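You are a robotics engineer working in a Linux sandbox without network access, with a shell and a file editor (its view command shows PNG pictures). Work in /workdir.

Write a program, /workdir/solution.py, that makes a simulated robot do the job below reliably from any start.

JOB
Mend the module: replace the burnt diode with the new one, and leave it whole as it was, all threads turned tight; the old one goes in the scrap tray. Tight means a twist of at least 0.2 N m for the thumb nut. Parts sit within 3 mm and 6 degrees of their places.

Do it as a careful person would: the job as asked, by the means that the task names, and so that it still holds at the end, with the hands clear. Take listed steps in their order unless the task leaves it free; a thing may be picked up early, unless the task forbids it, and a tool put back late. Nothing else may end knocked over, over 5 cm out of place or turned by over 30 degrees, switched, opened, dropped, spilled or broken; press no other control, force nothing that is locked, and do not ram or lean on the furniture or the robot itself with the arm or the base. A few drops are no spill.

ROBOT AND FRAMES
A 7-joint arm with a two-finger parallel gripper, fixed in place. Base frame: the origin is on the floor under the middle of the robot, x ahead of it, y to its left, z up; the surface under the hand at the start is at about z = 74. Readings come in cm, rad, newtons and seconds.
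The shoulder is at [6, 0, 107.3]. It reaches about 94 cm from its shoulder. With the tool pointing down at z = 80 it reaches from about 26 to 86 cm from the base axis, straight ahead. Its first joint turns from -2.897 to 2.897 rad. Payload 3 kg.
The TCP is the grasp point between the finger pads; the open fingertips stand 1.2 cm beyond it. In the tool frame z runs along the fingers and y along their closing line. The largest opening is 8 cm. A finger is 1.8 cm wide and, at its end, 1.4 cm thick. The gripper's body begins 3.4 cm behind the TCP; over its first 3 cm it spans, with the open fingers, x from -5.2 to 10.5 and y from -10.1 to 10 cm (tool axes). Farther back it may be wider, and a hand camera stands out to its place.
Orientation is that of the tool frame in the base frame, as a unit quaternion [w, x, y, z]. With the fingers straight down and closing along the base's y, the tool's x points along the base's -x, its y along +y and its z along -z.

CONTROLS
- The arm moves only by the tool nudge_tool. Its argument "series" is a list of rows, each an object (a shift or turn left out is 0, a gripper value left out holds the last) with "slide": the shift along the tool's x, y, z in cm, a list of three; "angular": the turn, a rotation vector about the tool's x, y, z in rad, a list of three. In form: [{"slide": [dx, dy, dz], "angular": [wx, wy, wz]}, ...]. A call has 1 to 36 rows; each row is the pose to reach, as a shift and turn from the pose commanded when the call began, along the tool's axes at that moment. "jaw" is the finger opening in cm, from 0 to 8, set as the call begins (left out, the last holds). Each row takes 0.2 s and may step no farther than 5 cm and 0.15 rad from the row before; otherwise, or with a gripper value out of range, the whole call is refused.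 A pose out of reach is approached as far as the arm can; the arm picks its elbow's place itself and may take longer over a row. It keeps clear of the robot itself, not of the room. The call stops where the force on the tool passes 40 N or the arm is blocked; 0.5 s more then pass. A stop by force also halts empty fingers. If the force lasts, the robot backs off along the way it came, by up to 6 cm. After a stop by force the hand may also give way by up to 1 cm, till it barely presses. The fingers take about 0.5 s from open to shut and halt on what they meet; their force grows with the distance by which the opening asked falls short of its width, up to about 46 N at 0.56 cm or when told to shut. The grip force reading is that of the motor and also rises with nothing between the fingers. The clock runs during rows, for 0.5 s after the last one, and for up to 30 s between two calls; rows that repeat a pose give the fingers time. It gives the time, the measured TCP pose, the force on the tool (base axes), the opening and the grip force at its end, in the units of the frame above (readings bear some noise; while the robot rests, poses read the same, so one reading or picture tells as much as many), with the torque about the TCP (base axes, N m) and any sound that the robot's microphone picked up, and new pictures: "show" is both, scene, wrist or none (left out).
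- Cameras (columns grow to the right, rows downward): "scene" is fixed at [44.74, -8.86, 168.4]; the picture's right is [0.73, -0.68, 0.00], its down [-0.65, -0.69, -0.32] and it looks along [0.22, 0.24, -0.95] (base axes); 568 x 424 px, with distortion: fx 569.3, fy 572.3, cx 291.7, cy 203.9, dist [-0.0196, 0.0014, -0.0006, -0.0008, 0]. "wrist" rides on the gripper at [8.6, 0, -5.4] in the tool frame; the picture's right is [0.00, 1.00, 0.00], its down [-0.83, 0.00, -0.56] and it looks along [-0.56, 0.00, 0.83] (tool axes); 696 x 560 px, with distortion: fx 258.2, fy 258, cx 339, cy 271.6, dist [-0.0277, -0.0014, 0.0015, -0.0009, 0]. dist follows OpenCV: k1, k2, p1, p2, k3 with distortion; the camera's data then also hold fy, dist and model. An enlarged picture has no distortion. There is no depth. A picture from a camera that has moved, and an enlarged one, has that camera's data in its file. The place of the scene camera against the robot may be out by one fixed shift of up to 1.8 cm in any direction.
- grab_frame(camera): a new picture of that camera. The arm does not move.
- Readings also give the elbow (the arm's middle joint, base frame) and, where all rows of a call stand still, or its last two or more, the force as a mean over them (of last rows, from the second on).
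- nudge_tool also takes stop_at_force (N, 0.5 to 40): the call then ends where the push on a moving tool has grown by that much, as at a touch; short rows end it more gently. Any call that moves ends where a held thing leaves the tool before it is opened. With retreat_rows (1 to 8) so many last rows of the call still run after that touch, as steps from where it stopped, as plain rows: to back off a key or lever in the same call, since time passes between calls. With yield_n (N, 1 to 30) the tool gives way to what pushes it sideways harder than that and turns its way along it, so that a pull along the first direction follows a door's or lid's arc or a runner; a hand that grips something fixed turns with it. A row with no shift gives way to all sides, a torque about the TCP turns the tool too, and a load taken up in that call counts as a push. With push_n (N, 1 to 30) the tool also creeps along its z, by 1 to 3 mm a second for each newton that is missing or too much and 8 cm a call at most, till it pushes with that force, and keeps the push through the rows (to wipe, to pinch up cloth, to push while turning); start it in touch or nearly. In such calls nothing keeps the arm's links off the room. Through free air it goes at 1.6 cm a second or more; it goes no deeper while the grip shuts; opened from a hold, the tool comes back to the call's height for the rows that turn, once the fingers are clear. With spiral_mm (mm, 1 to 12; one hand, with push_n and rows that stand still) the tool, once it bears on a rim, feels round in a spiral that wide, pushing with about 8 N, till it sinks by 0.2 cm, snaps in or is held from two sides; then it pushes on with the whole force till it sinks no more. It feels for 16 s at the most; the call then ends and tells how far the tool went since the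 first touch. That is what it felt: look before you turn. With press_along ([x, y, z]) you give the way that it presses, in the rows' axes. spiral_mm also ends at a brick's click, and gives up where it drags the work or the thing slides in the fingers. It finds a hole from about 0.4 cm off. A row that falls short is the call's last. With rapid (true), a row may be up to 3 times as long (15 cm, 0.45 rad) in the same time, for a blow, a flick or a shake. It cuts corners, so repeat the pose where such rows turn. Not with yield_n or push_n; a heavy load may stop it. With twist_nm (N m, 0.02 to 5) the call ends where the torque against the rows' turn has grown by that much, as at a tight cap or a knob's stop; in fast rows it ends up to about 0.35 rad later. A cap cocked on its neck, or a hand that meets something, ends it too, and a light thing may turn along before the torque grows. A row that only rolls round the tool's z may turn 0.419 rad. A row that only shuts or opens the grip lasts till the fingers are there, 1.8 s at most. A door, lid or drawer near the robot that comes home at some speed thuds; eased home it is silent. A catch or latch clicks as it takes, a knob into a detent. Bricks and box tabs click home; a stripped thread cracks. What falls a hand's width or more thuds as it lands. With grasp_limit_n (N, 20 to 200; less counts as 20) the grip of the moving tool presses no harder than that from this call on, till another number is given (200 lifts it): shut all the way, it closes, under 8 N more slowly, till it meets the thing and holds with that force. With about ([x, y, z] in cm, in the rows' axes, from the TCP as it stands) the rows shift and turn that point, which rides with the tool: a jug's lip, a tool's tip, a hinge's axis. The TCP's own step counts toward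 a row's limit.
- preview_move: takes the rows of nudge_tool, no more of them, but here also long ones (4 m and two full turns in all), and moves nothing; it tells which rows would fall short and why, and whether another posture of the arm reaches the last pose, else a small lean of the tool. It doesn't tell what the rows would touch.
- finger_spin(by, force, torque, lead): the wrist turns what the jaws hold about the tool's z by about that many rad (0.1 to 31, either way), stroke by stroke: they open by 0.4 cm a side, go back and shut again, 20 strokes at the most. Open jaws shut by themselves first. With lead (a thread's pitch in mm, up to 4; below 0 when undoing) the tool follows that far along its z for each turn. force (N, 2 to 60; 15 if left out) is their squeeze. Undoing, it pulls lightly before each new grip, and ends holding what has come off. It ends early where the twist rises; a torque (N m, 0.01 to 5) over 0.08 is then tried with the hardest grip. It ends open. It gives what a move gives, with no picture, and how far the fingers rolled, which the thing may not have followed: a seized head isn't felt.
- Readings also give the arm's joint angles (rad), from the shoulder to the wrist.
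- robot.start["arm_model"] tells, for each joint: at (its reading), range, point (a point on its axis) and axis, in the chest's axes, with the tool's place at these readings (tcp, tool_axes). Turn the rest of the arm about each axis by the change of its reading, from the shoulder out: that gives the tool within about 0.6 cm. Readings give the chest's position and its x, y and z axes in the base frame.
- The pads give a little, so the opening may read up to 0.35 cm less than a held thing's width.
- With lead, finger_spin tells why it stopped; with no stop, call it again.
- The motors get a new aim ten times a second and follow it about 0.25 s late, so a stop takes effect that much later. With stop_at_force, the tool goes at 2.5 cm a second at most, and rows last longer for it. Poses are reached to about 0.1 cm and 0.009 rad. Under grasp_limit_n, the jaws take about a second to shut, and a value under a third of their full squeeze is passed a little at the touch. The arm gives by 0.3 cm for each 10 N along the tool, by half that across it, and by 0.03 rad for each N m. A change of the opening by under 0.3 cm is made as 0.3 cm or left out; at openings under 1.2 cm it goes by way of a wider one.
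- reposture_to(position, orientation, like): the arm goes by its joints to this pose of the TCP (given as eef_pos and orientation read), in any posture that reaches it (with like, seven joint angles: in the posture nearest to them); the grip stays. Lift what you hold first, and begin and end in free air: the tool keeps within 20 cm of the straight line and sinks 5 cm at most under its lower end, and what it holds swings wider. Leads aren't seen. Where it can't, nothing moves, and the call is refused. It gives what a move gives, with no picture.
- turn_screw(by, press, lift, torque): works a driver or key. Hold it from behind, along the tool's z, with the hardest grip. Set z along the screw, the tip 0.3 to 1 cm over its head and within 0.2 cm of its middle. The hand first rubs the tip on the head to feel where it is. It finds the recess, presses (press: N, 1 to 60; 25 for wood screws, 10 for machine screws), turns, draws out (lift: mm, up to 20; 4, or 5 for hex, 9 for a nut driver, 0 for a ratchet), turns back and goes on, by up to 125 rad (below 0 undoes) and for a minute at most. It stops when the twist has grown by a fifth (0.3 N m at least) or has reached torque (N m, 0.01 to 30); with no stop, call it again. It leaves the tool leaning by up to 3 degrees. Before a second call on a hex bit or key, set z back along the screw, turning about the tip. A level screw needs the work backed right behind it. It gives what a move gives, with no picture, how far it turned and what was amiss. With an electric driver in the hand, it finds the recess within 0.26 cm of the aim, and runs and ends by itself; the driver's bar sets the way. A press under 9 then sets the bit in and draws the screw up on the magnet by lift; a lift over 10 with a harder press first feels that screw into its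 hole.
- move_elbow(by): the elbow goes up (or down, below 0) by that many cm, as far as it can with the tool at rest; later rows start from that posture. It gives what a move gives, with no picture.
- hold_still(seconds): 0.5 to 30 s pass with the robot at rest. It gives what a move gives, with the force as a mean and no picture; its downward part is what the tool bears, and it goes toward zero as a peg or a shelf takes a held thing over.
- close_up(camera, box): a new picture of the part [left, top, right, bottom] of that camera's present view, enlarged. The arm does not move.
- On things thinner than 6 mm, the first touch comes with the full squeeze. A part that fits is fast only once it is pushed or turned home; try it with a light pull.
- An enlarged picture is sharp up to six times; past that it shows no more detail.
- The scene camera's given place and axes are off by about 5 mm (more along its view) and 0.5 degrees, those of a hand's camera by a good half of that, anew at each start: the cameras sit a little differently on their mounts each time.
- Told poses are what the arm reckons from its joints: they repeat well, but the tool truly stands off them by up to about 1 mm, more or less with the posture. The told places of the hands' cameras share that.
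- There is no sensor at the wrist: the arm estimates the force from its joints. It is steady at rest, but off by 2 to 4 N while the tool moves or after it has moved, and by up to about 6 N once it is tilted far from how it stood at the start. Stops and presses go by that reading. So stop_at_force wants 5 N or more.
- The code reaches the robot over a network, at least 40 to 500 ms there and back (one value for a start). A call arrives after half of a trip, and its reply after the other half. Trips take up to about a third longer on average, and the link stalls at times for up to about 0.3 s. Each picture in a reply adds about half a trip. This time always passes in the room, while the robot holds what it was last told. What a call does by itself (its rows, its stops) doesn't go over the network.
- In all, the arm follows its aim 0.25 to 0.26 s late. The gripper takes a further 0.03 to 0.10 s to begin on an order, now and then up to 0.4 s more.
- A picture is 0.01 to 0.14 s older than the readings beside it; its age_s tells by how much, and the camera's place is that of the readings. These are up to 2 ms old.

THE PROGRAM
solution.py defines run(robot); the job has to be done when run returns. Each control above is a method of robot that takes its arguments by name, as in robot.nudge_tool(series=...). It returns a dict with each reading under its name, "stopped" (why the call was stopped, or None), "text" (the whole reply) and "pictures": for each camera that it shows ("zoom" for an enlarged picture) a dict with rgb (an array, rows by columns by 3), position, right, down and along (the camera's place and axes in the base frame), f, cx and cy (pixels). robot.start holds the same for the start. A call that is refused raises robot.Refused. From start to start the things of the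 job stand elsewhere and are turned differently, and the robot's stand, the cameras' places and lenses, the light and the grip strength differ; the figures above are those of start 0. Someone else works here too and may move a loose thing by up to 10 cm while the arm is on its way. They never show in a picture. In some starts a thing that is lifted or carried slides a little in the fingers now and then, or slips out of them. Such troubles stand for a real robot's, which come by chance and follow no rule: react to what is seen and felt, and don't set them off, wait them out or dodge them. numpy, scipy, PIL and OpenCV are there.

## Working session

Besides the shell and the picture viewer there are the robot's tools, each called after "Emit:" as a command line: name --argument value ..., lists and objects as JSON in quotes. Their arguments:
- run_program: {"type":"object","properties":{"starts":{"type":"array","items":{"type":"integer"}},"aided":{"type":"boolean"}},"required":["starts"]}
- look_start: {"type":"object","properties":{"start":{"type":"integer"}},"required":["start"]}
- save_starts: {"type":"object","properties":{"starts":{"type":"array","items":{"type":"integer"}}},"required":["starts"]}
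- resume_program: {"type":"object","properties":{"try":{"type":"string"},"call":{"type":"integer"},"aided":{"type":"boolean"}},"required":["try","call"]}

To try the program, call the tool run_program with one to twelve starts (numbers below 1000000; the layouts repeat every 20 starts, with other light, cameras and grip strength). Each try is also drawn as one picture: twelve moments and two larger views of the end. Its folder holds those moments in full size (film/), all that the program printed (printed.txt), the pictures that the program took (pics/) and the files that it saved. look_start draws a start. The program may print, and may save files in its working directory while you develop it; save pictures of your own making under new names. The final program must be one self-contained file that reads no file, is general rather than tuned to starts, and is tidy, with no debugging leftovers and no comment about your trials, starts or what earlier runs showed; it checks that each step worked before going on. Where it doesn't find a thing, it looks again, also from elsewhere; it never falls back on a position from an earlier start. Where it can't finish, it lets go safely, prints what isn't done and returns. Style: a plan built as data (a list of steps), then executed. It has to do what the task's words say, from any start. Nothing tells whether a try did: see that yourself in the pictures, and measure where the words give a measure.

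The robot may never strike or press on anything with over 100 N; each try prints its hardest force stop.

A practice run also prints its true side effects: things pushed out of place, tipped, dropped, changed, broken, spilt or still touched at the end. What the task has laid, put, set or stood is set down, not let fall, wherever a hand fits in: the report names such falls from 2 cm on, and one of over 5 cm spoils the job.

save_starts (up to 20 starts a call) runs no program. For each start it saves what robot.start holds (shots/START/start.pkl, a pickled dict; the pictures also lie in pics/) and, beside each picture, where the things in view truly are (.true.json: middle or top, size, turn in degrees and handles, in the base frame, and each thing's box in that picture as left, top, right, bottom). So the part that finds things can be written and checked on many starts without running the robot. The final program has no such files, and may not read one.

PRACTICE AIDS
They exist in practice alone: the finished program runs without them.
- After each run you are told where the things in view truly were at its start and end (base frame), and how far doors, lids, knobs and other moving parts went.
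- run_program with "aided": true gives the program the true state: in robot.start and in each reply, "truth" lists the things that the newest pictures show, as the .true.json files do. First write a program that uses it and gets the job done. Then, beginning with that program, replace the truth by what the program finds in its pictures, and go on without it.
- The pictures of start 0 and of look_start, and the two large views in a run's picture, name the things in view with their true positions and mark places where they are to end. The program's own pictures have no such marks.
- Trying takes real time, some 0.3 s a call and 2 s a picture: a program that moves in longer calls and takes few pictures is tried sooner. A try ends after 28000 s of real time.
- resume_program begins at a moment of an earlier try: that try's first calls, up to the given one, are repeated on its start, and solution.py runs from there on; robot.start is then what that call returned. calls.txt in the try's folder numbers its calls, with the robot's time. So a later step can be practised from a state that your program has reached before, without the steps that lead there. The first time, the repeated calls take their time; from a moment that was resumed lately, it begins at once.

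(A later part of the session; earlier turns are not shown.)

```bash
cd /workdir && ls && wc -l src/*.py && cat src/a_geometry.py src/b_shapes.py
```

```text
dev
final_v1.py
pics
runs
shots
solution.py
src
src_v1
src_v2
src_v3
src_v4
src_v5
src_v6
src_v7
start0
   132 src/a_geometry.py
   293 src/b_shapes.py
   423 src/c_vision.py
   220 src/d_arm.py
   433 src/e_bench.py
   345 src/f_eyes.py
   425 src/g_job.py
  2271 total
"""Mend a solar module: swap the burnt diode in its box for a new one and close the box again.

Lengths are in cm, angles in rad. A pose is a 4 x 4 matrix. The module's frame has its origin on
the table under the middle of the box, x along the box and y towards the cable glands.
"""
import itertools
import re
from dataclasses import dataclass
from functools import cached_property
from typing import NamedTuple

import cv2
import numpy as np
from scipy import ndimage
from scipy.spatial.transform import Rotation

# ---------------------------------------------------------------------------------------------
# Poses
# ---------------------------------------------------------------------------------------------

UP = np.array([0.0, 0.0, 1.0])
inverse = np.linalg.inv
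length = np.linalg.norm


def pose(position=(0, 0, 0), turn=(0, 0, 0)):
    """The pose with this position and this rotation vector."""
    result = np.eye(4)
    result[:3, :3] = cv2.Rodrigues(np.array(turn, float))[0]
    result[:3, 3] = position
    return result


def poses(numbers):
    """Poses from rows of position and rotation vector."""
    result = np.tile(np.eye(4), (len(numbers), 1, 1))
    result[:, :3, :3] = Rotation.from_rotvec(numbers[:, 3:]).as_matrix()
    result[:, :3, 3] = numbers[:, :3]
    return result


def level_poses(places):
    """Level poses from rows of x, y, z and yaw."""
    return poses(np.insert(places, [3, 3], 0.0, axis=1))


def shift(x=0.0, y=0.0, z=0.0):
    return pose((x, y, z))


def spin(angle):
    return pose(turn=(0, 0, angle))


def turn_about(point, turn):
    return pose(point, turn) @ shift(*np.negative(point))


def nudged(frame, change):
    """The frame shifted and turned along its own axes by six numbers."""
    return frame @ pose(change[:3], change[3:6])


def placed(frame, points):
    return np.asarray(points) @ frame[:3, :3].T + frame[:3, 3]


def carried(frames, points):
    """The same points placed by each of many poses."""
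    return points @ frames[:, :3, :3].transpose(0, 2, 1) + frames[:, None, :3, 3]


def turn_of(frame):
    return Rotation.from_matrix(frame[:3, :3]).as_rotvec()


def yaw_of(frame):
    return np.arctan2(frame[1, 0], frame[0, 0])


def tilt_of(frame):
    return np.arccos(np.clip(frame[2, 2], -1, 1))


def stood_up(frame):
    return shift(*frame[:3, 3]) @ spin(yaw_of(frame))


def gap(first, second):
    """Distance and angle between two poses."""
    between = inverse(first) @ second
    return length(between[:3, 3]), length(turn_of(between))


def wrapped(angle):
    return (angle + np.pi) % (2 * np.pi) - np.pi


def spaced(low, high, step):
    """Middles of the equal cells, each about one step long, that fill a stretch."""
    count = max(1, round((high - low) / step))
    return low + (np.arange(count) + 0.5) * (high - low) / count


def lattice(*axes):
    return np.stack(np.meshgrid(*axes, indexing="ij"), -1).reshape(-1, len(axes))


def in_parts(function, items, size):
    """A function of many items, worked out for so many at a time to spare memory."""
    return np.concatenate([function(part) for part in np.split(items, range(size, len(items), size))])


def block(size_x, size_y, bottom, top, x=0.0, y=0.0):
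    """A box as its low and high corner."""
    return np.array([[x - size_x / 2, y - size_y / 2, bottom], [x + size_x / 2, y + size_y / 2, top]])


def grown(box, margin):
    return box + np.array([[-margin], [margin]])


def corners(box):
    return lattice(*box.T)


def surface(box, step):
    """Points on all faces of a box, edges included."""
    points = lattice(*[np.linspace(low, high, int(np.ceil((high - low) / step)) + 1) for low, high in box.T])
    return points[np.isclose(points[:, None], box).any((1, 2))]


# ---------------------------------------------------------------------------------------------
# Shapes: edges to fit, coloured patches to search for, boxes that hide and obstruct
# ---------------------------------------------------------------------------------------------


def segment(start, end, step, normal=UP, other_normal=None):
    """Edge samples: point, direction, and the normals of the two faces that meet there."""
    start, end = np.array(start, float), np.array(end, float)
    span = length(end - start)
    along = (end - start) / span
    other_normal = normal if other_normal is None else other_normal
    return [(start + along * s, along, normal, other_normal) for s in spaced(0, span, step)]


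def outline(points, z, step, normal=UP):
    following = [*points[1:], points[0]]
    return [edge for a, b in zip(points, following) for edge in segment((*a, z), (*b, z), step, normal)]


def rim(box, step):
    """The outline of a box's top face."""
    (x0, y0, _), (x1, y1, top) = box
    return outline([(x0, y0), (x1, y0), (x1, y1), (x0, y1)], top, step)


def ring(radius, z, count, x=0.0, y=0.0, facing=1.0, walled=False):
    """A level circle on a face that looks up or down, or at the end of a round wall."""
    edges = []
    for angle in spaced(0, 2 * np.pi, 2 * np.pi / count):
        out = np.array([np.cos(angle), np.sin(angle), 0.0])
        edges.append(((x, y, z) + radius * out, np.cross(UP, out), facing * UP, out if walled else facing * UP))
    return edges


def post(radius, bottom, top, step, x=0.0, y=0.0):
    """Lines up a round wall. Their opposed normals mark them as seen only in outline."""
    edges = []
    for angle in spaced(0, 2 * np.pi, np.pi / 10):
        out = np.array([np.cos(angle), np.sin(angle), 0.0])
        edges += segment((x, y, bottom) + radius * out, (x, y, top) + radius * out, step, out, -out)
    return edges


def box_edges(box, step):
    edges, axes = [], np.eye(3)
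    for along in range(3):
        a, b = (along + 1) % 3, (along + 2) % 3
        for side_a, side_b in itertools.product((0, 1), repeat=2):
            ends = box.copy()
            ends[:, a], ends[:, b] = box[side_a, a], box[side_b, b]
            edges += segment(*ends, step, axes[a] * (2 * side_a - 1), axes[b] * (2 * side_b - 1))
    return edges


def face(box, axis, side, step):
    """Points that cover one face of a box."""
    return lattice(*[[box[side, k]] if k == axis else spaced(*box[:, k], step) for k in range(3)])


def skin(box, step, colour, without=()):
    """Patches on a box's faces: colour, points, normal and the area of each point."""
    patches = []
    for axis, side in itertools.product(range(3), (0, 1)):
        if (axis, side) not in without:
            points = face(box, axis, side, step)
            area = np.prod(np.delete(box[1] - box[0], axis))
            patches.append((colour, points, np.eye(3)[axis] * (2 * side - 1), area / len(points)))
    return patches


def sheet(box, step, colour, hole=None, weight=1.0):
    """A patch on a box's top face, less the part within a hole."""
    points = face(box, 2, 1, step)
    if hole is not None:
        points = points[((points < hole[0]) | (points > hole[1]))[:, :2].any(1)]
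    return [(colour, points, UP, weight * step * step)]


def flat(lists):
    return list(itertools.chain.from_iterable(lists))


class Shape:
    def __init__(self, edges=(), patches=(), boxes=()):
        table = np.array(edges, float).reshape(-1, 4, 3)
        self.points, self.directions, self.normals = table[:, 0], table[:, 1], table[:, 2:]
        self.rounded = length(self.normals.sum(1), axis=1) < 1e-6
        self.patches = list(patches)
        self.boxes = list(boxes)
        steps = [length(self.points - np.roll(self.points, side, 0), axis=1, keepdims=True) for side in (-1, 1)]
        self.spans = np.clip(np.minimum(*steps), 0.3, 1.6) * self.directions

    def shown(self, sights, some=slice(None)):
        """Which edge samples face a viewer who lies in these directions from them."""
        facing = np.maximum(*(np.einsum("...j,...j", sights, self.normals[some, side]) for side in (0, 1)))
        return np.where(self.rounded[some], facing < 0.16 * length(sights[..., :2], axis=-1), facing > 0.08)


def joined(parts):
    """One shape from (shape, pose) pairs that are square to each other."""
    edges = [np.concatenate([placed(frame, shape.points)[:, None], shape.directions[:, None] @ frame[:3, :3].T,
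                             shape.normals @ frame[:3, :3].T], 1) for shape, frame in parts]
    boxes = [np.sort(placed(frame, box), 0) for shape, frame in parts for box in shape.boxes]
    return Shape(np.vstack(edges), boxes=boxes)


# ---------------------------------------------------------------------------------------------
# The things of the job. Each has its origin in the middle of its foot.
# ---------------------------------------------------------------------------------------------

TABLE = 74.0
FRAME = block(34, 24, 0, 2.0)
BACK_SHEET = block(32, 22, 0, 0.6)
BOX_BASE = block(13.58, 5.58, 0.6, 2.17)
SOCKET_STRIP = block(8.22, 2.0, 0.6, 2.0)
STUDS = (-5.0, 5.0)
STUD_TOP = 6.3
SOCKETS = (-2.7, 0.0, 2.7)
DIODE_SEAT, LID_SEAT, SINK_SEAT, NUT_SEAT = 1.1, 2.2, 3.8, 5.4
NUT_FREE = 6.0
BOX_SPACE = block(15, 7, 0.6, 7.0)
THREAD_PITCH = 0.1
TRAY_FLOOR = 0.4
FINGER_PLAY = 1.3
ROLLED = tuple((turn, 0, 0) for turn in (0, np.pi / 2, -np.pi / 2, np.pi))


class Line(NamedTuple):
    """A way to shut the fingers on a thing: along its x axis, turned about its z and then about its x axis."""
    width: float
    height: float                               # of the point on its z axis that the line runs through
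    angle: float = np.pi / 2
    roll: float = 0.0
    leans: float = np.pi                        # how far the hand may lean about the line
    slack: float = 0.6                          # how far the fingers may stay back


@dataclass(eq=False)
class Kind:
    """What things of one kind have in common."""
    shape: Shape
    colour: str                                 # by which it is spotted
    area: tuple                                 # least and most of that colour in view, cm^2
    bounds: np.ndarray
    solids: list = None                         # boxes that the hand keeps out of, if not the bounds
    coloured: list = None                       # boxes that have its colour, if not the bounds
    details: Shape = Shape()                    # further edges, too faint to go by
    hollow: float = 0.0                         # how far things may reach into it from below
    middle: float = 0.0                         # height of the point that is gripped
    lines: tuple = ()                           # along which the fingers may shut on it
    rests: tuple = ((0, 0, 0),)                 # turns in which it may lie, upright first
    slants: tuple = ()                          # turns from which it settles into one of these when let go
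    twins: tuple = (0.0,)                       # turns about its z axis that change nothing
    lookalikes: tuple = (np.eye(4),)            # moves after which it looks much the same
    on_pins: bool = False                       # upright, it tips about its x axis at a touch

    @property
    def body(self):
        """The box round its solid parts."""
        return np.array([np.min(self.shape.boxes, (0, 1)), np.max(self.shape.boxes, (0, 1))])

    def opening(self, holds):
        """For tool poses in its frame, the openings at which the fingers pass over it."""
        widths = np.minimum(np.abs(holds[..., :3, 1]) @ np.ptp(self.bounds, axis=0), max(self.lines).width)
        return np.round(widths, 1) + FINGER_PLAY

    def resting(self, turn):
        """Its pose when it lies so turned, centred on the origin of a level surface."""
        turned = pose(turn=turn)
        points = placed(turned, corners(self.bounds))
        return shift(*-placed(turned, (0, 0, self.middle))[:2], -points[:, 2].min()) @ turned


def walls(outer, inner):
    """The four boxes between two outlines."""
    (wide, deep, top), (in_x, in_y, _) = outer[1], inner[1]
    return flat((block(wide - in_x, 2 * deep, 0, top, x=side * (wide + in_x) / 2),
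                 block(2 * wide, deep - in_y, 0, top, y=side * (deep + in_y) / 2)) for side in (-1, 1))


def module_kind():
    edges = (box_edges(FRAME, 1.5) + rim(block(32, 22, 0, 2.0), 1.5) + box_edges(BOX_BASE, 0.3) + rim(SOCKET_STRIP, 0.4)
             + flat(ring(0.2, STUD_TOP, 20, x) + post(0.29, 5.5, 6.15, 0.07, x) for x in STUDS))
    patches = (sheet(block(32, 22, 0, 1.0), 2.0, "pale", hole=block(20, 13, 0, 1))
               + sheet(block(12, 4, 0, 2.2), 1.0, "dark", hole=block(4, 5, 0, 1), weight=5)
               + sheet(block(40, 30, 0, 0), 1.5, "table", hole=block(36, 26, 0, 1)))
    glands = block(7, 1.6, 0.6, 2.1, y=3.6)
    solids = [BACK_SHEET, BOX_BASE, glands, *walls(FRAME, BACK_SHEET),
              *(block(wide, wide, 0.6, top, x) for x in STUDS for wide, top in ((1.2, SINK_SEAT), (0.7, STUD_TOP)))]
    details = (flat(rim(block(32, 22, 0, top), 1.5) for top in (0.6, 1.3)) + rim(block(33, 23, 0, 2.0), 1.5)
               + flat(rim(block(13.1, 5.1, 0, top), 0.3) for top in (1.0, 2.17)))
    return Kind(Shape(edges, patches), "dark", (12, 220), FRAME, solids, [BOX_BASE, glands], Shape(details))


def lid_kind():
    body = block(13.58, 5.58, 0, 3.2)
    edges = (box_edges(body, 0.25) + outline([(-2.0, -1.64), (2.0, -1.64), (0, 1.78)], 3.2, 0.15)
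             + flat(ring(0.38, 3.2, 16, x) for x in STUDS))
    sign = np.array([(x, y, 3.2) for x, y in ((-1.4, -1.35), (1.4, -1.35), (-0.9, -0.8), (0.9, -0.8), (-0.15, 1.1))])
    patches = (skin(body, 1.0, "dark", without=[(2, 1)]) + sheet(body, 0.8, "dark", hole=block(4.2, 3.8, 0, 1))
               + [("gold", sign, UP, 3.0), ("dark", sign[:4] * (1, -1, 1), UP, 3.0)])
    return Kind(Shape(edges, patches, [body]), "dark", (35, 160), body,
                hollow=3.0, middle=2.0, lines=(Line(5.6, 2.0, leans=0.35),), lookalikes=(np.eye(4), spin(np.pi)))


def sink_kind():
    plate, comb = block(12, 3, 0, 0.3), block(8, 3, 0.3, 1.2)
    fins = [block(8, 0.2, 0.3, 1.2, y=0.56 * k) for k in np.arange(6) - 2.5]
    edges = (box_edges(plate, 0.15) + flat(ring(0.38, 0.3, 24, x) for x in STUDS)
             + flat(rim(fin, 0.5) for fin in fins)
             + flat(segment((x, y, 0.3), (x, y, 1.2), 0.3, (np.sign(x), 0, 0))
                    for fin in fins for x, y in lattice(*fin.T[:2])))
    patches = sheet(plate, 0.6, "metal", hole=comb) + skin(comb, 0.6, "metal")
    lines = [Line(width, 0.6, roll=roll, leans=0.35) for width, roll in ((3.0, 0), (1.2, np.pi / 2), (1.2, -np.pi / 2))]
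    return Kind(Shape(edges, patches, [plate, *fins]), "metal", (14, 70), block(12, 3, 0, 1.2), middle=0.6, lines=lines,
                rests=ROLLED, slants=((1.15, 0, 0), (-1.15, 0, 0)), twins=(0.0, np.pi),
                lookalikes=(np.eye(4), turn_about((0, 0, 0.6), (np.pi, 0, 0))))


def nut_kind():
    """A knurled wheel on a narrow collar."""
    edges = (post(1.32, 0.6, 1.4, 0.2) + ring(1.32, 1.5, 60, walled=True) + ring(0.32, 1.5, 24)
             + ring(1.32, 0.5, 60, facing=-1, walled=True) + post(0.8, 0.05, 0.45, 0.2)
             + ring(0.8, 0, 48, facing=-1, walled=True) + ring(0.32, 0, 24, facing=-1))
    grid = lattice(spaced(-1.3, 1.3, 0.3), spaced(-1.3, 1.3, 0.3), [0.0])
    radii = length(grid, axis=1)
    patches = [("gold", grid[(radii > inner) & (radii < outer)] + z * UP, facing * UP, 0.09)
               for inner, outer, z, facing in ((0.43, 1.27, 1.5, 1), (0.8, 1.27, 0.5, -1), (0.43, 0.8, 0, -1))]
    for point, _, _, out in ring(1.28, 0, 12, walled=True):
        patches.append(("gold", point + np.outer(spaced(0.5, 1.5, 0.33), UP), out, 0.22))
    shape = Shape(edges, patches, [block(1.86, 1.86, 0.5, 1.5), block(1.1, 1.1, 0, 0.5)])
    return Kind(shape, "gold", (1.5, 10), block(2.64, 2.64, 0, 1.5), middle=0.75, lines=(Line(2.62, 0.75, 0.0),),
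                rests=ROLLED, slants=tuple((turn, 0, 0) for turn in (0.45, -0.45, 1.75, -1.75)),
                twins=tuple(np.arange(12) * np.pi / 6),
                lookalikes=(np.eye(4), *(turn_about(z * UP, (np.pi, 0, 0)) for z in (0.75, 1.0))))


def plain_nut(frame):
    """Of a nut's many like poses, the one with its x axis level."""
    return shift(*frame[:3, 3]) @ spin(np.arctan2(frame[0, 2], -frame[1, 2])) @ pose(turn=(tilt_of(frame), 0, 0))


def diode_kind(colour):
    """The stripe is at the +x end."""
    body, rest, stripe = block(1.78, 1.18, 0.91, 2.69), block(1.4, 1.2, 0.9, 2.7, -0.2), block(0.4, 1.2, 0.9, 2.7, 0.7)
    border = [edge for edge in box_edges(stripe, 0.12) if abs(edge[0][0] - 0.5) < 1e-6]
    sides = [(point, along, *[other if abs(normal[0]) else normal] * 2) for point, along, normal, other in border]
    edges = box_edges(body, 0.1) + sides + flat(post(0.15, 0.15, 0.85, 0.07, x) for x in (-0.45, 0.45))
    patches = skin(rest, 0.3, colour, without=[(0, 1)]) + skin(stripe, 0.2, "stripe", without=[(0, 0)])
    quarter = np.pi / 2
    lines = [Line(1.2, 2.0), Line(1.8, 1.6, 0.0), *(Line(2.7, 1.35, roll=roll, leans=0.1, slack=0.15)
                                                    for roll in (quarter, -quarter))]
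    lookalikes = [turn_about(body.mean(0), (0, k * quarter, 0)) @ spin(turn) for k in range(4) for turn in (0, np.pi)]
    return Kind(Shape(edges, patches, [body]), colour, (0.8, 7), block(1.8, 1.2, 0, 2.7),
                middle=2.0, lines=lines, lookalikes=lookalikes, on_pins=True,
                slants=((2.8, 0, 0), (-2.8, 0, 0), (0, 1.95, 0), (0, -1.95, 0)),
                rests=(*ROLLED, (0, quarter, 0), (0, -quarter, 0)))


def tray_kind():
    outer, floor = block(11, 9, 0, 2.8), block(10, 8, 0, TRAY_FLOOR)
    patches = skin(outer, 0.7, "gold") + flat(sheet(block(15, 13, 0, z), 0.7, "not gold", outer, 0.3) for z in (0, 2.8))
    sides = walls(outer, floor)
    return Kind(Shape(patches=patches, boxes=sides), "gold", (40, 200), outer, [floor, *sides])


def holder_kind():
    body = block(6, 5, 0, 1.6)
    return Kind(Shape(patches=skin(body, 0.5, "blue")), "blue", (12, 70), body)


def leaflet_kind():
    """A card that leans back from its foot line, the x axis."""
    slope = np.array([0.0, 0.5, 1.0])
    normal = np.array([0.0, -0.89, 0.45])

    def on_card(xs, heights):
        return np.array([(x, 0, 0) + slope * height for x in xs for height in heights])

    across, up = np.linspace(-20, 20, 21), np.linspace(1, 12, 6)
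    patches = [("pale", on_card(across, (0.5, 1.5)), normal, 1.0),
               ("table", lattice(across, (-1.0, -2.0), [0.0]), UP, 1.0),
               ("pale", on_card((-20.4, -19.5, 19.5, 20.4), up), normal, 1.0),
               ("table", on_card((-22.8, -21.8, 21.8, 22.8), up[:3]), normal, 2.0)]
    steps = [block(45, 21 - y, 0, min(2 * (y + 3), 27), y=(21 + y) / 2) for y in np.arange(-1.5, 12, 1.5)]
    return Kind(Shape(patches=patches), "pale", (0, 0), block(42, 19.3, 0, 26.5, y=9.65), steps)


MODULE, LID, SINK, NUT = module_kind(), lid_kind(), sink_kind(), nut_kind()
DIODE, BURNT_DIODE = diode_kind("dark"), diode_kind("scorched")
TRAY, HOLDER, LEAFLET = tray_kind(), holder_kind(), leaflet_kind()
```

```bash
cd /workdir && cat src/d_arm.py src/e_bench.py
```

```text
# ---------------------------------------------------------------------------------------------
# The arm. A stance is a tool pose as six numbers: position, heading (where the wrist camera
# faces, seen from above) and lean (a turn about the base's x and y).
# ---------------------------------------------------------------------------------------------

SHOULDER = np.array([6.0, 0.0, 107.3])
UPPER_ARM, FOREARM, WRIST_ASIDE, WRIST_BEHIND = 32.6, 39.3, 8.8, 20.7
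LEAST_BEND, ROLL_MIDDLE, ROLL_PLAY = -0.2, -0.785, 2.55
EASY_STRETCH = 64.0                             # up to which the elbow can swing to give any roll
DOWNWARD = np.diag([-1.0, 1.0, -1.0, 1.0])
TOUCH = 6.0


class Trouble(Exception):
    """Something did not go as it should."""


def tool_at(stance):
    return pose(stance[:3], (*stance[4:], 0)) @ spin(stance[3]) @ DOWNWARD


def stance_of(tool):
    lean = np.cross(-UP, tool[:3, 2]) / np.sinc(lean_of(tool) / np.pi)
    return np.array([*tool[:3, 3], yaw_of(pose(turn=-lean) @ tool @ DOWNWARD), *lean[:2]])


def lean_of(tools):
    return np.arccos(np.clip(-tools[..., 2, 2], -1, 1))


def upward(tools):
    """The steepest way up that keeps the fingers in their planes."""
    way = UP - tools[..., :3, 1] * tools[..., 2:3, 1]
    return way / length(way, axis=-1, keepdims=True)


def bearing(point):
    return np.arctan2(point[1] - SHOULDER[1], point[0] - SHOULDER[0])


def posture(tools):
    """For tool poses: the distance from shoulder to wrist, the wrist's bend, its roll from mid-range."""
    out = tools[..., :3, 3] - WRIST_BEHIND * tools[..., :3, 2] - SHOULDER
    x, y, z = np.einsum("...ij,...i->j...", tools[..., :3, :3], out)
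    aside = np.hypot(x, y) - WRIST_ASIDE
    stretch = np.hypot(aside, z)
    at_wrist = np.arccos(np.clip((stretch ** 2 + FOREARM ** 2 - UPPER_ARM ** 2) / (2 * stretch * FOREARM), -1, 1))
    return stretch, np.arctan2(aside, z) - at_wrist, wrapped(np.arctan2(y, -x) - ROLL_MIDDLE)


def reachable(tools, spare=0.15):
    stretch, bend, roll = posture(tools)
    longest = np.where(np.abs(roll) < ROLL_PLAY, UPPER_ARM + FOREARM - spare, EASY_STRETCH)
    return (stretch > 30) & (stretch < longest) & (bend > LEAST_BEND)


def straightened(tool):
    """Where the wrist is nearly in line with the forearm, a pose just above at which it is well bent; else none."""
    stance = stance_of(shift(z=2) @ tool)
    tools = np.array([tool_at(stance * (1, 1, 1, 1, share, share)) for share in np.linspace(1, 0, 11)])
    bends = posture(tools)[1]
    return list(tools[(bends > 0.45) & reachable(tools)][:int(bends[0] < 0.15)])


def upright_tool(position, roll):
    """The tool pointing straight down, with the last joint so far from mid-range."""
    return tool_at([*position, bearing(position) - ROLL_MIDDLE - roll, 0, 0])


def finger_boxes(opening):
    parts = ((1.8, 0.0, 1.4, -1.2, 1.2), (2.0, 0.3, 2.4, -2.4, -1.2), (2.2, 0.0, 3.6, -3.7, -2.4))
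    return [block(wide, outer - inner, back, front, y=side * (opening + inner + outer) / 2)
            for wide, inner, outer, back, front in parts for side in (-1, 1)]


FINGERTIPS = block(1.8, 2.8, 0, 1.2)            # when shut
PALM = block(6.6, 20.2, -12, -3.5)
HAND_BOXES = [PALM, block(10.4, 14, -12, -4.5), block(7.7, 9, -12, -3.5, x=3.85), block(4, 9, -12, -4.4, x=7),
              block(4, 9, -12, -5.6, x=8.6)]
WRIST = block(13, 13, -32, -12)
HAND_CORNERS = np.vstack([corners(box) for box in (*HAND_BOXES, WRIST)])
HAND_POINTS = np.vstack([surface(box, 3.0) for box in (*HAND_BOXES, WRIST)]
                        + [surface(box * (1, 1, 0) + (0, 0, box[1, 2]), 1.2) for box in HAND_BOXES])


def hand_points(opening):
    return np.vstack([HAND_POINTS, *(surface(box, 0.8) for box in finger_boxes(opening))])


def eased(stances, step):
    """Tool poses, one for each row, that run along a line of stances and start and end gently."""
    changes = np.diff(stances, axis=0)
    rows = np.maximum(length(changes[:, :3], axis=1) / step,
                      (np.abs(changes[:, 3]) + length(changes[:, 4:], axis=1)) / 0.14)
    marks = np.concatenate([[0], np.cumsum(rows + 1e-6)])
    count = int(np.ceil(min(marks[-1] + 2, 3 * marks[-1])))
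    paces = np.minimum(np.minimum(np.arange(1, count + 1), np.arange(count, 0, -1)), 3)
    times = np.cumsum(paces) / paces.sum() * marks[-1]
    return [tool_at(stance) for stance in np.transpose([np.interp(times, marks, numbers) for numbers in stances.T])]


class Arm:
    """Moves the tool to absolute poses. Keeps the measured pose (frame) and the commanded one (aim)."""

    def __init__(self, robot):
        self.robot = robot
        self.carrying = self.halted = False
        self._read(robot.start)
        self.aim = self.frame

    def _read(self, reply):
        w, x, y, z = reply["orientation"]
        self.frame = pose(reply["eef_pos"], Rotation.from_quat((x, y, z, w)).as_rotvec())
        self.opening = reply["grip_width"]
        self.load = -reply["wrist_force"][2]
        self.roll = reply["joint angles"][6] - ROLL_MIDDLE

    def _order(self, control, aim=None, **arguments):
        """One call, after which the commanded pose is this aim, or else wherever the tool has got to."""
        reply = control(**arguments)
        self._read(reply)
        self.halted = aim is None or bool(reply["stopped"]) or np.greater(gap(aim, self.frame), (0.8, 0.08)).any()
        self.aim = self.frame if self.halted else aim
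        if self.carrying and (self.opening < 0.5 or "left the tool" in (reply["stopped"] or "")):
            self.carrying = False
            raise Trouble("it slipped out of the fingers")
        return reply

    def _send(self, steps, **options):
        """One call with rows given as (shift, turn) from the commanded pose."""
        series = [{"slide": list(map(float, slide)), "angular": list(map(float, turn))} for slide, turn in steps]
        return self._order(self.robot.nudge_tool, self.aim @ pose(*steps[-1]), series=series, **options)

    def follow(self, tools, **options):
        """Run through tool poses. Tells whether the last one was reached without a stop."""
        while tools:
            steps = [(step[:3, 3], turn_of(step)) for step in inverse(self.aim) @ tools[:36]]
            steps = list(itertools.takewhile(lambda step: length(step[1]) < 2.9, steps))
            self._send(steps, **options)
            if self.halted:
                return False
            tools = tools[len(steps):]
        return True

    def trim(self):
        """In free air: let the commanded pose, which is only reckoned, drift towards the measured one."""
        miss = inverse(self.aim) @ self.frame
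        slide = miss[:3, 3] - 0.7 * np.clip(miss[:3, 3], -0.12, 0.12)
        self.aim = self.aim @ pose(slide, 0.3 * turn_of(miss))

    def line_to(self, target):
        """The stances here and at a target, with the turn between them inside the last joint's range."""
        start, end = stance_of(self.aim), stance_of(target)
        turn = wrapped(bearing(end) - bearing(start)) - (posture(target)[2] - self.roll)
        if max(gap(self.aim, target) * np.array([0.02, 1])) < 0.2:
            turn = 0.0
        end[3] = start[3] + turn + wrapped(end[3] - start[3] - turn)
        return np.array([start, end])

    def move(self, target, step=1.5):
        if max(gap(self.aim, target)) > 0.002 and not self.follow(eased(self.line_to(target), step) + [target]):
            raise Trouble("the arm was held up")

    def retrace(self, tools):
        """Go back to the first of some poses from wherever among them the tool was held up."""
        reached = np.argmin([np.dot(gap(self.frame, tool), (1, 10)) for tool in tools])
        back = tools[:max(reached, 1)][::-1]
        self.follow(eased(self.line_to(back[0]), 1.5) + back)

    def feel(self, way, careful=0.6):
        """Shift by a vector, slowly on its last part, until something is touched. Tells whether it was."""
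        start, span = self.aim, length(way)
        quick = max(span - careful, 0.0)
        marks = [*np.linspace(0, quick, int(np.ceil(quick / 0.45)) + 1)[1:],
                 *np.linspace(quick, span, int(np.ceil((span - quick) / 0.15)) + 1)[1:]]
        if self.follow([shift(*way * mark / span) @ start for mark in marks], stop_at_force=TOUCH):
            return False
        self.aim = shift(*way * ((self.frame - start)[:3, 3] @ way) / span ** 2) @ start
        return True

    def feel_down(self, target, beyond=0.0, up=UP):
        """Sink to a pose, and so far beyond it, until something is touched. Gives the height left over it."""
        self.move(shift(*up * (up @ (self.aim - target)[:3, 3])) @ target)
        for _ in range(3):
            before = up @ (self.aim - target)[:3, 3]
            touched = self.feel(-up * (before + beyond), 0.6 + beyond)
            height = up @ (self.frame - target)[:3, 3]
            if not touched or height < 0.15 or height > before - 0.1:
                break
        return height

    def press_down(self, **options):
        """Push straight down, whichever way the tool leans."""
        along = (-self.frame[2, :3]).tolist()
        self._order(self.robot.nudge_tool, series=[{}] * 10, press_along=along, **options)

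    def set_jaw(self, opening):
        self.carrying = False
        self._send([(np.zeros(3), np.zeros(3))] * 2, jaw=opening)
        if opening > 0:
            self.trim()

    def stroke(self, angle, point, opening):
        """Set the fingers, then roll about the tool's z while shifting to a point."""
        count, way = int(np.ceil(abs(angle) / 0.4)), placed(inverse(self.aim), point)
        self._send([(way * share, (0, 0, angle * share)) for share in np.arange(count + 1) / count], jaw=opening)
        if self.halted:
            raise Trouble("the fingers were held up as they turned")

    def spin_off(self, **arguments):
        """Undo what is between the fingers. Tells whether it has come off."""
        return "come off" in self._order(self.robot.finger_spin, **arguments)["text"]

    def spin_tight(self, torque, **arguments):
        """Turn what is between the fingers in. Gives the twist that stopped it, in N m; 0 if none did."""
        told = self._order(self.robot.finger_spin, torque=torque, **arguments)["text"]
        slipping = re.search(r"turns too hard.* ([\d.]+) N m", told)
        return torque if "twist at the wrist rose" in told else float(slipping[1]) if slipping else 0.0


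# ---------------------------------------------------------------------------------------------
# What is where, and where the hand has room
# ---------------------------------------------------------------------------------------------

GRIP_DEPTH = 0.8
HOVER = 4.0
DRAG = 2.6
MOST_LEAN = 1.0
PIVOT_COST, REGRIP_COST, MISS_COST, DRAG_COST = 1.5, 3.0, 2.5, 6.0
WORK_SPACE = block(88, 64, 0, 0, y=6)           # about the module; there may be walls past its ends


@dataclass(eq=False)
class Thing:
    name: str
    kind: Kind
    base: object = None                         # what it moves with: the module, the arm or nothing
    local: np.ndarray = None                    # its pose on that base, as last known
    known: bool = False
    seat: np.ndarray = None                     # the pose on the module at which it belongs
    misses: tuple = ()                          # widths of the grips that have failed since it was last lifted

    @property
    def frame(self):
        return self.local if self.base is None else self.base.frame @ self.local

    @property
    def middle(self):
        return placed(self.frame, (0, 0, self.kind.middle))

    def put(self, frame, base=None):
        self.base, self.known = base, True
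        self.local = frame if base is None else inverse(base.frame) @ frame

    def mount(self, module, seat):
        self.base, self.local, self.seat, self.known = module, seat, seat, True


@dataclass
class Places:
    """Poses, in the frame of a base, at which a thing may be let go, and what speaks against each."""
    base: Thing
    local: np.ndarray
    costs: np.ndarray = 0.0
    most_lean: float = MOST_LEAN
    best_roll: float = 0.0

    @property
    def frames(self):
        return self.base.frame @ self.local


@dataclass
class Grip:
    tool: np.ndarray                            # where the fingers shut
    hold: np.ndarray                            # the tool's pose in the thing's frame once they have
    width: float
    opening: float
    effort: float = 0.0
    doubt: float = 0.0                          # how much speaks against its holding

    @property
    def approach(self):
        return shift(*HOVER * upward(self.tool)) @ self.tool


class Relief:
    """The height of the table and of what stands on it, each thing grown sideways by a margin."""
    CELL, CELLS = 0.25, 960

    def __init__(self, things, margin=0.0):
        self.heights = np.full((self.CELLS, self.CELLS), TABLE, np.float32)
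        solids = [(placed(thing.frame, corners(box))[:, 2].max(), placed(thing.frame, corners(grown(box, margin))))
                  for thing in things for box in thing.kind.solids or [thing.kind.bounds]]
        for top, points in sorted(solids, key=lambda solid: solid[0]):
            cv2.fillConvexPoly(self.heights, cv2.convexHull(self._cells(points)), top)

    def _cells(self, points):
        return np.clip(points[..., :2] / self.CELL + (self.CELLS + 1) / 2, 0, self.CELLS - 1).astype(np.int32)

    def at(self, points):
        cells = self._cells(points)
        return self.heights[cells[..., 1], cells[..., 0]]

    def room(self, frames, points):
        """For each pose, how far the points that ride on it could sink before one touches."""
        def lowest(some):
            world = carried(some, points)
            return (world[..., 2] - self.at(world)).min(1)

        return in_parts(lowest, frames, 100)

    def lay(self, kind, rest, places):
        """About how a thing would lie on one of its sides at each of many places (x, y, z, yaw)."""
        lying = kind.resting(rest)
        low, high = np.sort(placed(lying, kind.bounds), 0)
        foot = lattice(*[np.linspace(low[k], high[k], int((high[k] - low[k]) / 0.9) + 2) for k in (0, 1)], [0.0])
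        heights = self.at(carried(level_poses(places), foot))
        heights -= np.float32(kind.hollow * (np.abs(foot[:, :2]) < high[:2] - 0.1).all(1))
        slopes = lattice(*[(0, 0.1, -0.1, 0.25, -0.25, 0.45, -0.45, 0.7, -0.7)] * 2)
        levels = np.array([(heights - np.float32(foot[:, :2] @ slope)).max(1) for slope in slopes])
        lowest = (levels + 0.2 * length(slopes, axis=1, keepdims=True)).argmin(0)
        tilts = poses(np.pad(np.arctan(slopes[lowest, ::-1] * (1, -1)), ((0, 0), (3, 1))))
        raised = np.column_stack([places[:, :2], levels[lowest, range(len(places))], places[:, 3]])
        return level_poses(raised) @ tilts @ lying

    def oddness(self, kind, frames):
        """How unlikely it is that a thing lies in each of many poses: tilted, or sunk into the ground."""
< truncated lines 329-429 >
...ngth((end - start)[3:]), len(stances))
        needed = stances[:, 2] + np.maximum(min(clearance, 1.0 + way[-1]) - room, 0)
        stances[:, 2] = (needed - 0.6 * np.abs(way[:, None] - way)).max(1)
        legs = [np.array([start, stances[0]]), stances, np.array([stances[-1], end])]
        rows = flat(eased(leg, pace) for leg in legs if length(leg[-1] - leg[0]) > 0.01) + [target]
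        if not self.arm.follow(rows, **jaw) and np.greater(gap(self.arm.frame, target), (0.5, 0.05)).any():
            self.arm.retrace([tool_at(start), *rows])
            raise Trouble("the arm was held up on its way")
        self.arm.trim()

    def lookout(self, point, height, heading):
        """A pose from which the wrist camera has a point in view, facing as near a heading as it can."""
        choices = lattice(spaced(-np.pi, np.pi, 0.2), np.arange(0, 1.3 * height, 2), (0, 4, 8))
        tools = np.array([tool_at([*point + (height + higher) * UP, heading + turn, 0, 0]) @ shift(x=back)
                          for turn, back, higher in choices])
        costs = np.abs(choices) @ (1.0, 0.08, 0.1) + 0.4 * self.trespass(tools[:, :3, 3])
        fine = reachable(tools, spare=1.0) & (np.abs(posture(tools)[2]) < 2.2) & self.covers(tools[:, :3, 3])
        fine[fine] = self.room(tools[fine].reshape(-1, 4, 4), 8, margin=1.5) > 1.5
        return tools[np.argmin(np.where(fine, costs, np.inf))] if fine.any() else None

    # ----- choosing grips and places

    def effort(self, thing, tools, openings, most_lean=MOST_LEAN, best_roll=0.0):
        """How awkward each of some tool poses at a thing is; infinite where the hand can't be."""
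        lean, (stretch, bend, roll) = lean_of(tools), posture(tools)
        effort = (3 * lean + 0.1 * (roll - best_roll) ** 2 + 4 * np.maximum(np.abs(roll) - ROLL_PLAY, 0)
                  + 1.5 * np.maximum(stretch - 70, 0) + 5 * np.maximum(0.1 - bend, 0))
        fine = (lean < most_lean) & (np.abs(tools[..., 2, 1]) < 0.45)
        fine[fine] = reachable(tools[fine]) & reachable(shift(z=HOVER) @ tools[fine])
        ends = np.abs(carried(inverse(self.module.frame) @ tools[fine], HAND_CORNERS)[..., 0]).max(1)
        effort[fine] += 3 * np.maximum(ends - WORK_SPACE[1, 0] + 2, 0)
        near, wide = (Relief(self.standing(thing), margin) for margin in (0.25, 1.0))
        for opening in np.unique(openings):
            some, points = fine & (openings == opening), hand_points(opening)
            room = near.room(tools[some], points)
            fine[some] = room > 0.08
            effort[some] += 3 * np.maximum(0.3 - room, 0)
            effort[some & fine] += 0.5 * (wide.room(tools[some & fine], points) < 0)
        return np.where(fine, effort, np.inf)

    def _efforts(self, thing, frames, holds, *limits):
        """The effort for each of some poses of a thing and each of some holds on it."""
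        return in_parts(lambda some: self.effort(thing, some[:, None] @ holds, thing.kind.opening(holds), *limits),
                        frames, 40000 // len(holds))

    def _costs(self, thing, places, holds):
        """What it costs to let a thing go at each of some places from each of some holds."""
        efforts = self._efforts(thing, places.frames, holds, places.most_lean, places.best_roll)
        return efforts + np.reshape(places.costs, (-1, 1))

    def _onward(self, thing, places, holds):
        """What it costs to bring a thing from each of some holds to the best place without leaving it."""
        costs = self._costs(thing, places, holds).min(0)
        for upright in holds_of(thing.kind, [0.0], thing.kind.lines[:1]):
            pivots = np.isinf(costs) & may_pivot(thing.kind, holds) & (holds[:, 1, 1] * upright[1, 1] > 0)
            if pivots.any():
                footings = self.footings(thing, upright)
                costs[pivots] = PIVOT_COST + self._costs(thing, footings, holds[pivots]).min(0, initial=np.inf)
        return costs

    def choose(self, thing, places):
        """The best of some places for the thing as it is held, or None."""
        costs = self._costs(thing, places, inverse(thing.local)[None])[:, 0]
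        return places.frames[costs.argmin()] if np.isfinite(costs).any() else None

    def _grips(self, thing, frame, line):
        """The grips along one closing line that bring a thing to this pose as the fingers shut."""
        twist = 0.0 if thing.kind is NUT else gap(frame, thing.frame)[1]
        tools = frame @ holds_of(thing.kind, np.radians(np.arange(-180, 180, 5)), [line])
        tools = tools[(lean_of(tools) < MOST_LEAN) & (twist < 0.45)]
        opening = min(line.width + FINGER_PLAY + 4.4 * twist, 8)
        lifts = np.clip(0.3 - Relief(self.standing(thing), 0.25).room(tools, hand_points(opening)), 0, line.slack)
        tools[:, :3, 3] += lifts[:, None] * upward(tools)
        askew = np.maximum(twist, np.abs(tools[:, 2, 1]))
        costs = self.effort(thing, tools, opening) + 3 * lifts + 0.3 / line.slack + 6 * askew
        return [Grip(tool, inverse(frame) @ tool, line.width, opening, cost)
                for tool, cost in zip(tools, costs) if np.isfinite(cost)]

    def _rough_grips(self, thing, line, seed, count=20000):
        """Grips off a thing's middle and askew, with little play: for one that is hard to get at."""
        kind, random = thing.kind, np.random.default_rng(seed)
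        holds = holds_of(kind, np.radians(np.arange(-180, 180, 5)), [line._replace(leans=np.pi)])
        holds = holds[np.argsort(lean_of(thing.frame @ holds))[(random.geometric(0.08, count) - 1) % len(holds)]]
        aside = 0.6 + 0.35 * kind.bounds[1, 0]
        offsets = poses(random.uniform((-aside, 0, -1.2, 0, 0, 0), (aside, 0, 0, 0, 0, 0), (count, 6)))
        twists = random.triangular(-1, 0, 1, (count, 6)) * (0, 0, 0, 0.5, 0, 0.9)
        middle = shift(*thing.middle)
        tools = (middle @ poses(twists * (0, 0, 0, 0, 0, 1)) @ inverse(middle) @ thing.frame @ holds
                 @ shift(z=GRIP_DEPTH) @ poses(twists * (0, 0, 0, 1, 0, 0)) @ shift(z=-GRIP_DEPTH) @ offsets)
        some = np.flatnonzero(reachable(tools))[:count // 5]
        tools, holds, offsets, twists = tools[some], holds[some], offsets[some], twists[some]
        spans = 2 * np.abs(carried(inverse(tools) @ thing.frame, kind.shape.points[::3])[..., 1]).max(1)
        openings = np.minimum(0.3 * np.ceil((spans + random.uniform(0.3, FINGER_PLAY, len(some))) / 0.3), 8)
        efforts = self.effort(thing, tools, openings)
        doubts = (4 * length(twists, axis=1) + 1 / np.maximum(openings - spans, 0.01)
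                  + np.abs(offsets[:, 0, 3]) / aside - offsets[:, 2, 3])
        inside, grips = lattice(*[spaced(*ends, 0.3) for ends in kind.body.T]), []
        for k in np.argsort(efforts + doubts)[:60]:
            between = placed(inverse(holds[k] @ offsets[k]), inside)
            area = 0.3 ** 3 / line.width * ((np.abs(between[:, 0]) < 0.9) & (between[:, 2] < 1.2)).sum()
            if efforts[k] + doubts[k] < 20 and area > 0.3:
                grips.append(Grip(tools[k], holds[k] @ offsets[k], line.width, openings[k],
                                  efforts[k], doubts[k] + 2 / area + 1 / line.slack))
        return grips

    def plan_grip(self, thing, places=None):
        """The best grip on a thing where it lies, with an eye to where it is to go; or None."""
        lines, turns = thing.kind.lines, NUT.twins[:6] if thing.kind is NUT else [0.0]
        grips = flat(self._grips(thing, thing.frame @ spin(turn), line) for turn in turns for line in lines)
        if thing.kind.on_pins and thing.base is None and tilt_of(thing.frame) < 0.8:
            grips += flat(self._grips(thing, stood_up(thing.frame) @ pose(turn=(tilt, 0, 0)), lines[0])
                          for tilt in np.linspace(-0.4, 0.4, 9))
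        if thing.misses or not grips:
            grips += flat(self._rough_grips(thing, line, seed) for line in lines for seed in range(5))
        if not grips:
            return None
        costs = np.array([grip.effort + grip.doubt + MISS_COST * thing.misses.count(grip.width) for grip in grips])
        holds = np.array([grip.hold for grip in grips])
        if places is not None:
            onward = self._onward(thing, places, holds)
            if np.isinf(onward).all():
                onward = self._costs(thing, self.stopovers(thing, places), holds).min(0)
            costs += np.minimum(onward, 100)
        return grips[costs.argmin()]

    def plan_drag(self, thing, grip):
        """Where a grip is poor or missing: a pose with the shut fingers on the thing, and a way into the open."""
        sizes, upright = np.ptp(thing.kind.bounds, axis=0), np.abs(thing.frame[2, :3]).argmax()
        tipping = 8 * max(sizes[upright] / np.delete(sizes, upright).min() - 0.8, 0)
        worth = np.inf if grip is None else grip.doubt + MISS_COST * len(thing.misses) - DRAG_COST - tipping
        if worth < 0:
            return None
        body = placed(thing.frame, surface(thing.kind.body, 0.4))
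        top, floor = np.array([*body.mean(0)[:2], body[:, 2].max()]), body[:, 2].min() + 0.3
        ways = np.array([point for point, *_ in ring(DRAG, 0, 16)])
        barred = sum(weight * (Relief(self.standing(thing), margin).at(body + share * ways[:, None]) > floor).mean(1)
                     for share, margin, weight in ((0.2, 0, 10), (0.5, 0, 10), (1, 2, 2)))
        best = np.argmin(barred + 0.05 * length(top + ways - SHOULDER, axis=1) + 0.2 * self.trespass(top + ways))
        outward, tips = placed(spin(bearing(top)), (0, -1, 0))[:2], FINGERTIPS[1]
        choices = lattice(spaced(0, 2 * np.pi, 0.2), (0, 0.3, 0.6, 0.9), *np.linspace(-tips, tips, 5).T[:2])
        tools = np.array([tool_at([*top, heading, *lean * outward]) @ shift(x, y, -tips[2])
                          for heading, lean, x, y in choices])
        costs = (np.maximum(self.effort(thing, tools, 0), self.effort(thing, shift(*ways[best]) @ tools, 0))
                 + length(choices[:, 2:], axis=1) + barred[best])
        costs[carried(tools, corners(FINGERTIPS))[..., 2].min(1) < top[2] - 0.1] = np.inf
        return (tools[costs.argmin()], ways[best]) if costs.min() < worth else None

    def free_spots(self, thing, turn, scattered=False):
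        """Level poses on the module's frame, so turned, where the table or the back sheet is bare, and their costs.

        Either a few near the thing, or more of them from all over.
        """
        spots = lattice(*[np.arange(*WORK_SPACE[:, k], 1.5) for k in (0, 1)], [0.0])
        footprint = placed(spin(turn), face(grown(thing.kind.bounds, 2.4), 2, 0, 1.0) * (1, 1, 0))
        around = placed(self.module.frame, spots[:, None] + footprint)
        levels = Relief(self.standing(thing), 0.4).at(around) - TABLE
        bare = np.max([view.colour_at("table", view.project(around)) for view in self.overviews], 0) > 0
        free = (np.abs(levels - BACK_SHEET[1, 2]) < 0.01).all(1) | ((levels == 0) & bare).all(1)
        if scattered:
            free &= (self.trespass(around.mean(1)) == 0) & (spots[:, 1] > -17)
        for other in self.standing(thing):
            if other.base is None and other.kind is DIODE:
                free &= length((around - other.middle)[..., :2], axis=2).min(1) > 9
        free &= length((around.mean(1) - SHOULDER)[:, :2], axis=1) < 76
        places = np.column_stack([spots[:, :2], levels[:, 0], np.full(len(spots), turn)])[free]
        near = placed(inverse(self.module.frame), thing.middle) / 3 + (0, -2, 0)
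        costs = 0.05 * length((places[:, :3] - near)[:, :2], axis=1)
        costs += 1.5 * scattered * (places[:, 2] > 0)
        chosen = self.lots[self.lots < len(places)][:16] if scattered else np.argsort(costs)[:21:3]
        return level_poses(places[chosen]), costs[chosen]

    def draw_anew(self):
        """Have other spots offered from now on."""
        self.lots = np.roll(self.lots, 700)

    def parking(self, thing, scattered=False):
        """Places at which a part can wait, upright if that can be done."""
        kind, options = thing.kind, []
        small = length(kind.bounds[1, :2]) < 3
        lies = [(kind.resting(kind.rests[0]), 20.0 * kind.on_pins)]
        lies += [(shift(z=0.3) @ kind.resting(rest), 6.0 * (not kind.on_pins)) for rest in kind.rests[1:]]
        lies += [(shift(z=0.2) @ kind.resting(slant), 0.7) for slant in kind.slants]
        for way in (0.0,) if small else (0.0, np.pi / 2):
            for spot, far in zip(*self.free_spots(thing, way, scattered)):
                options += [(spot @ spin(turn) @ lie, far + cost)
                            for turn in np.arange(0, 6.2, np.pi / 6 if small else np.pi) for lie, cost in lies]
        if not options:
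            raise Trouble(f"there is no free place for the {thing.name}")
        return Places(self.module, *map(np.array, zip(*options)))

    def settled(self, thing, frames):
        """The poses in which a thing comes to rest from these: on the face that lies under its middle."""
        kind, frames = thing.kind, np.array(frames)
        normals = np.concatenate([-frames[:, :3, :3], frames[:, :3, :3]], 2).transpose(0, 2, 1)
        faces = (normals[..., 2] / np.abs(kind.bounds - kind.middle * UP).ravel()).argmin(1)
        normals = normals[range(len(frames)), faces]
        turns = np.cross(normals, -UP) / np.sinc(np.arccos(np.clip(-normals[:, 2:], -1, 1)) / np.pi)
        middles = carried(frames, kind.middle * UP[None])[:, 0]
        frames = poses(np.hstack([middles, turns])) @ poses(np.hstack([-middles, 0 * turns])) @ frames
        lowest = carried(frames, corners(kind.bounds))[..., 2].min(1)
        frames[:, 2, 3] += Relief(self.standing(thing)).at(middles) - lowest
        return frames

    def stopovers(self, thing, places):
        """Places at which a part can be left to be gripped anew, costed with the whole way on to other places."""
        parking = self.parking(thing, scattered=True)
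        holds = holds_of(thing.kind, np.radians(np.arange(-180, 180, 10)))
        leaving = self._costs(thing, parking, holds)
        taking = self._efforts(thing, shift(z=0.5) @ self.settled(thing, parking.frames), holds)
        taking[thing.kind.on_pins & (parking.local[:, 2, 2] > 0.9)] = np.inf
        onward = self._onward(thing, places, holds)
        for _ in range(3):
            after = np.minimum((taking + onward).min(1), 50) + REGRIP_COST
            onward = np.minimum(onward, (leaving + after[:, None]).min(0))
        return Places(self.module, parking.local, parking.costs + after)

    def footings(self, diode, hold):
        """Places at which a diode can stand while the fingers turn to another hold."""
        spots, costs = self.free_spots(diode, 0.0, scattered=True)
        turned = np.reshape([spot @ spin(turn) for spot in spots for turn in NUT.twins], (-1, 4, 4))
        places = Places(self.module, turned, np.repeat(costs, len(NUT.twins)))
        places.costs = self._costs(diode, places, hold[None])[:, 0]
        return places
```

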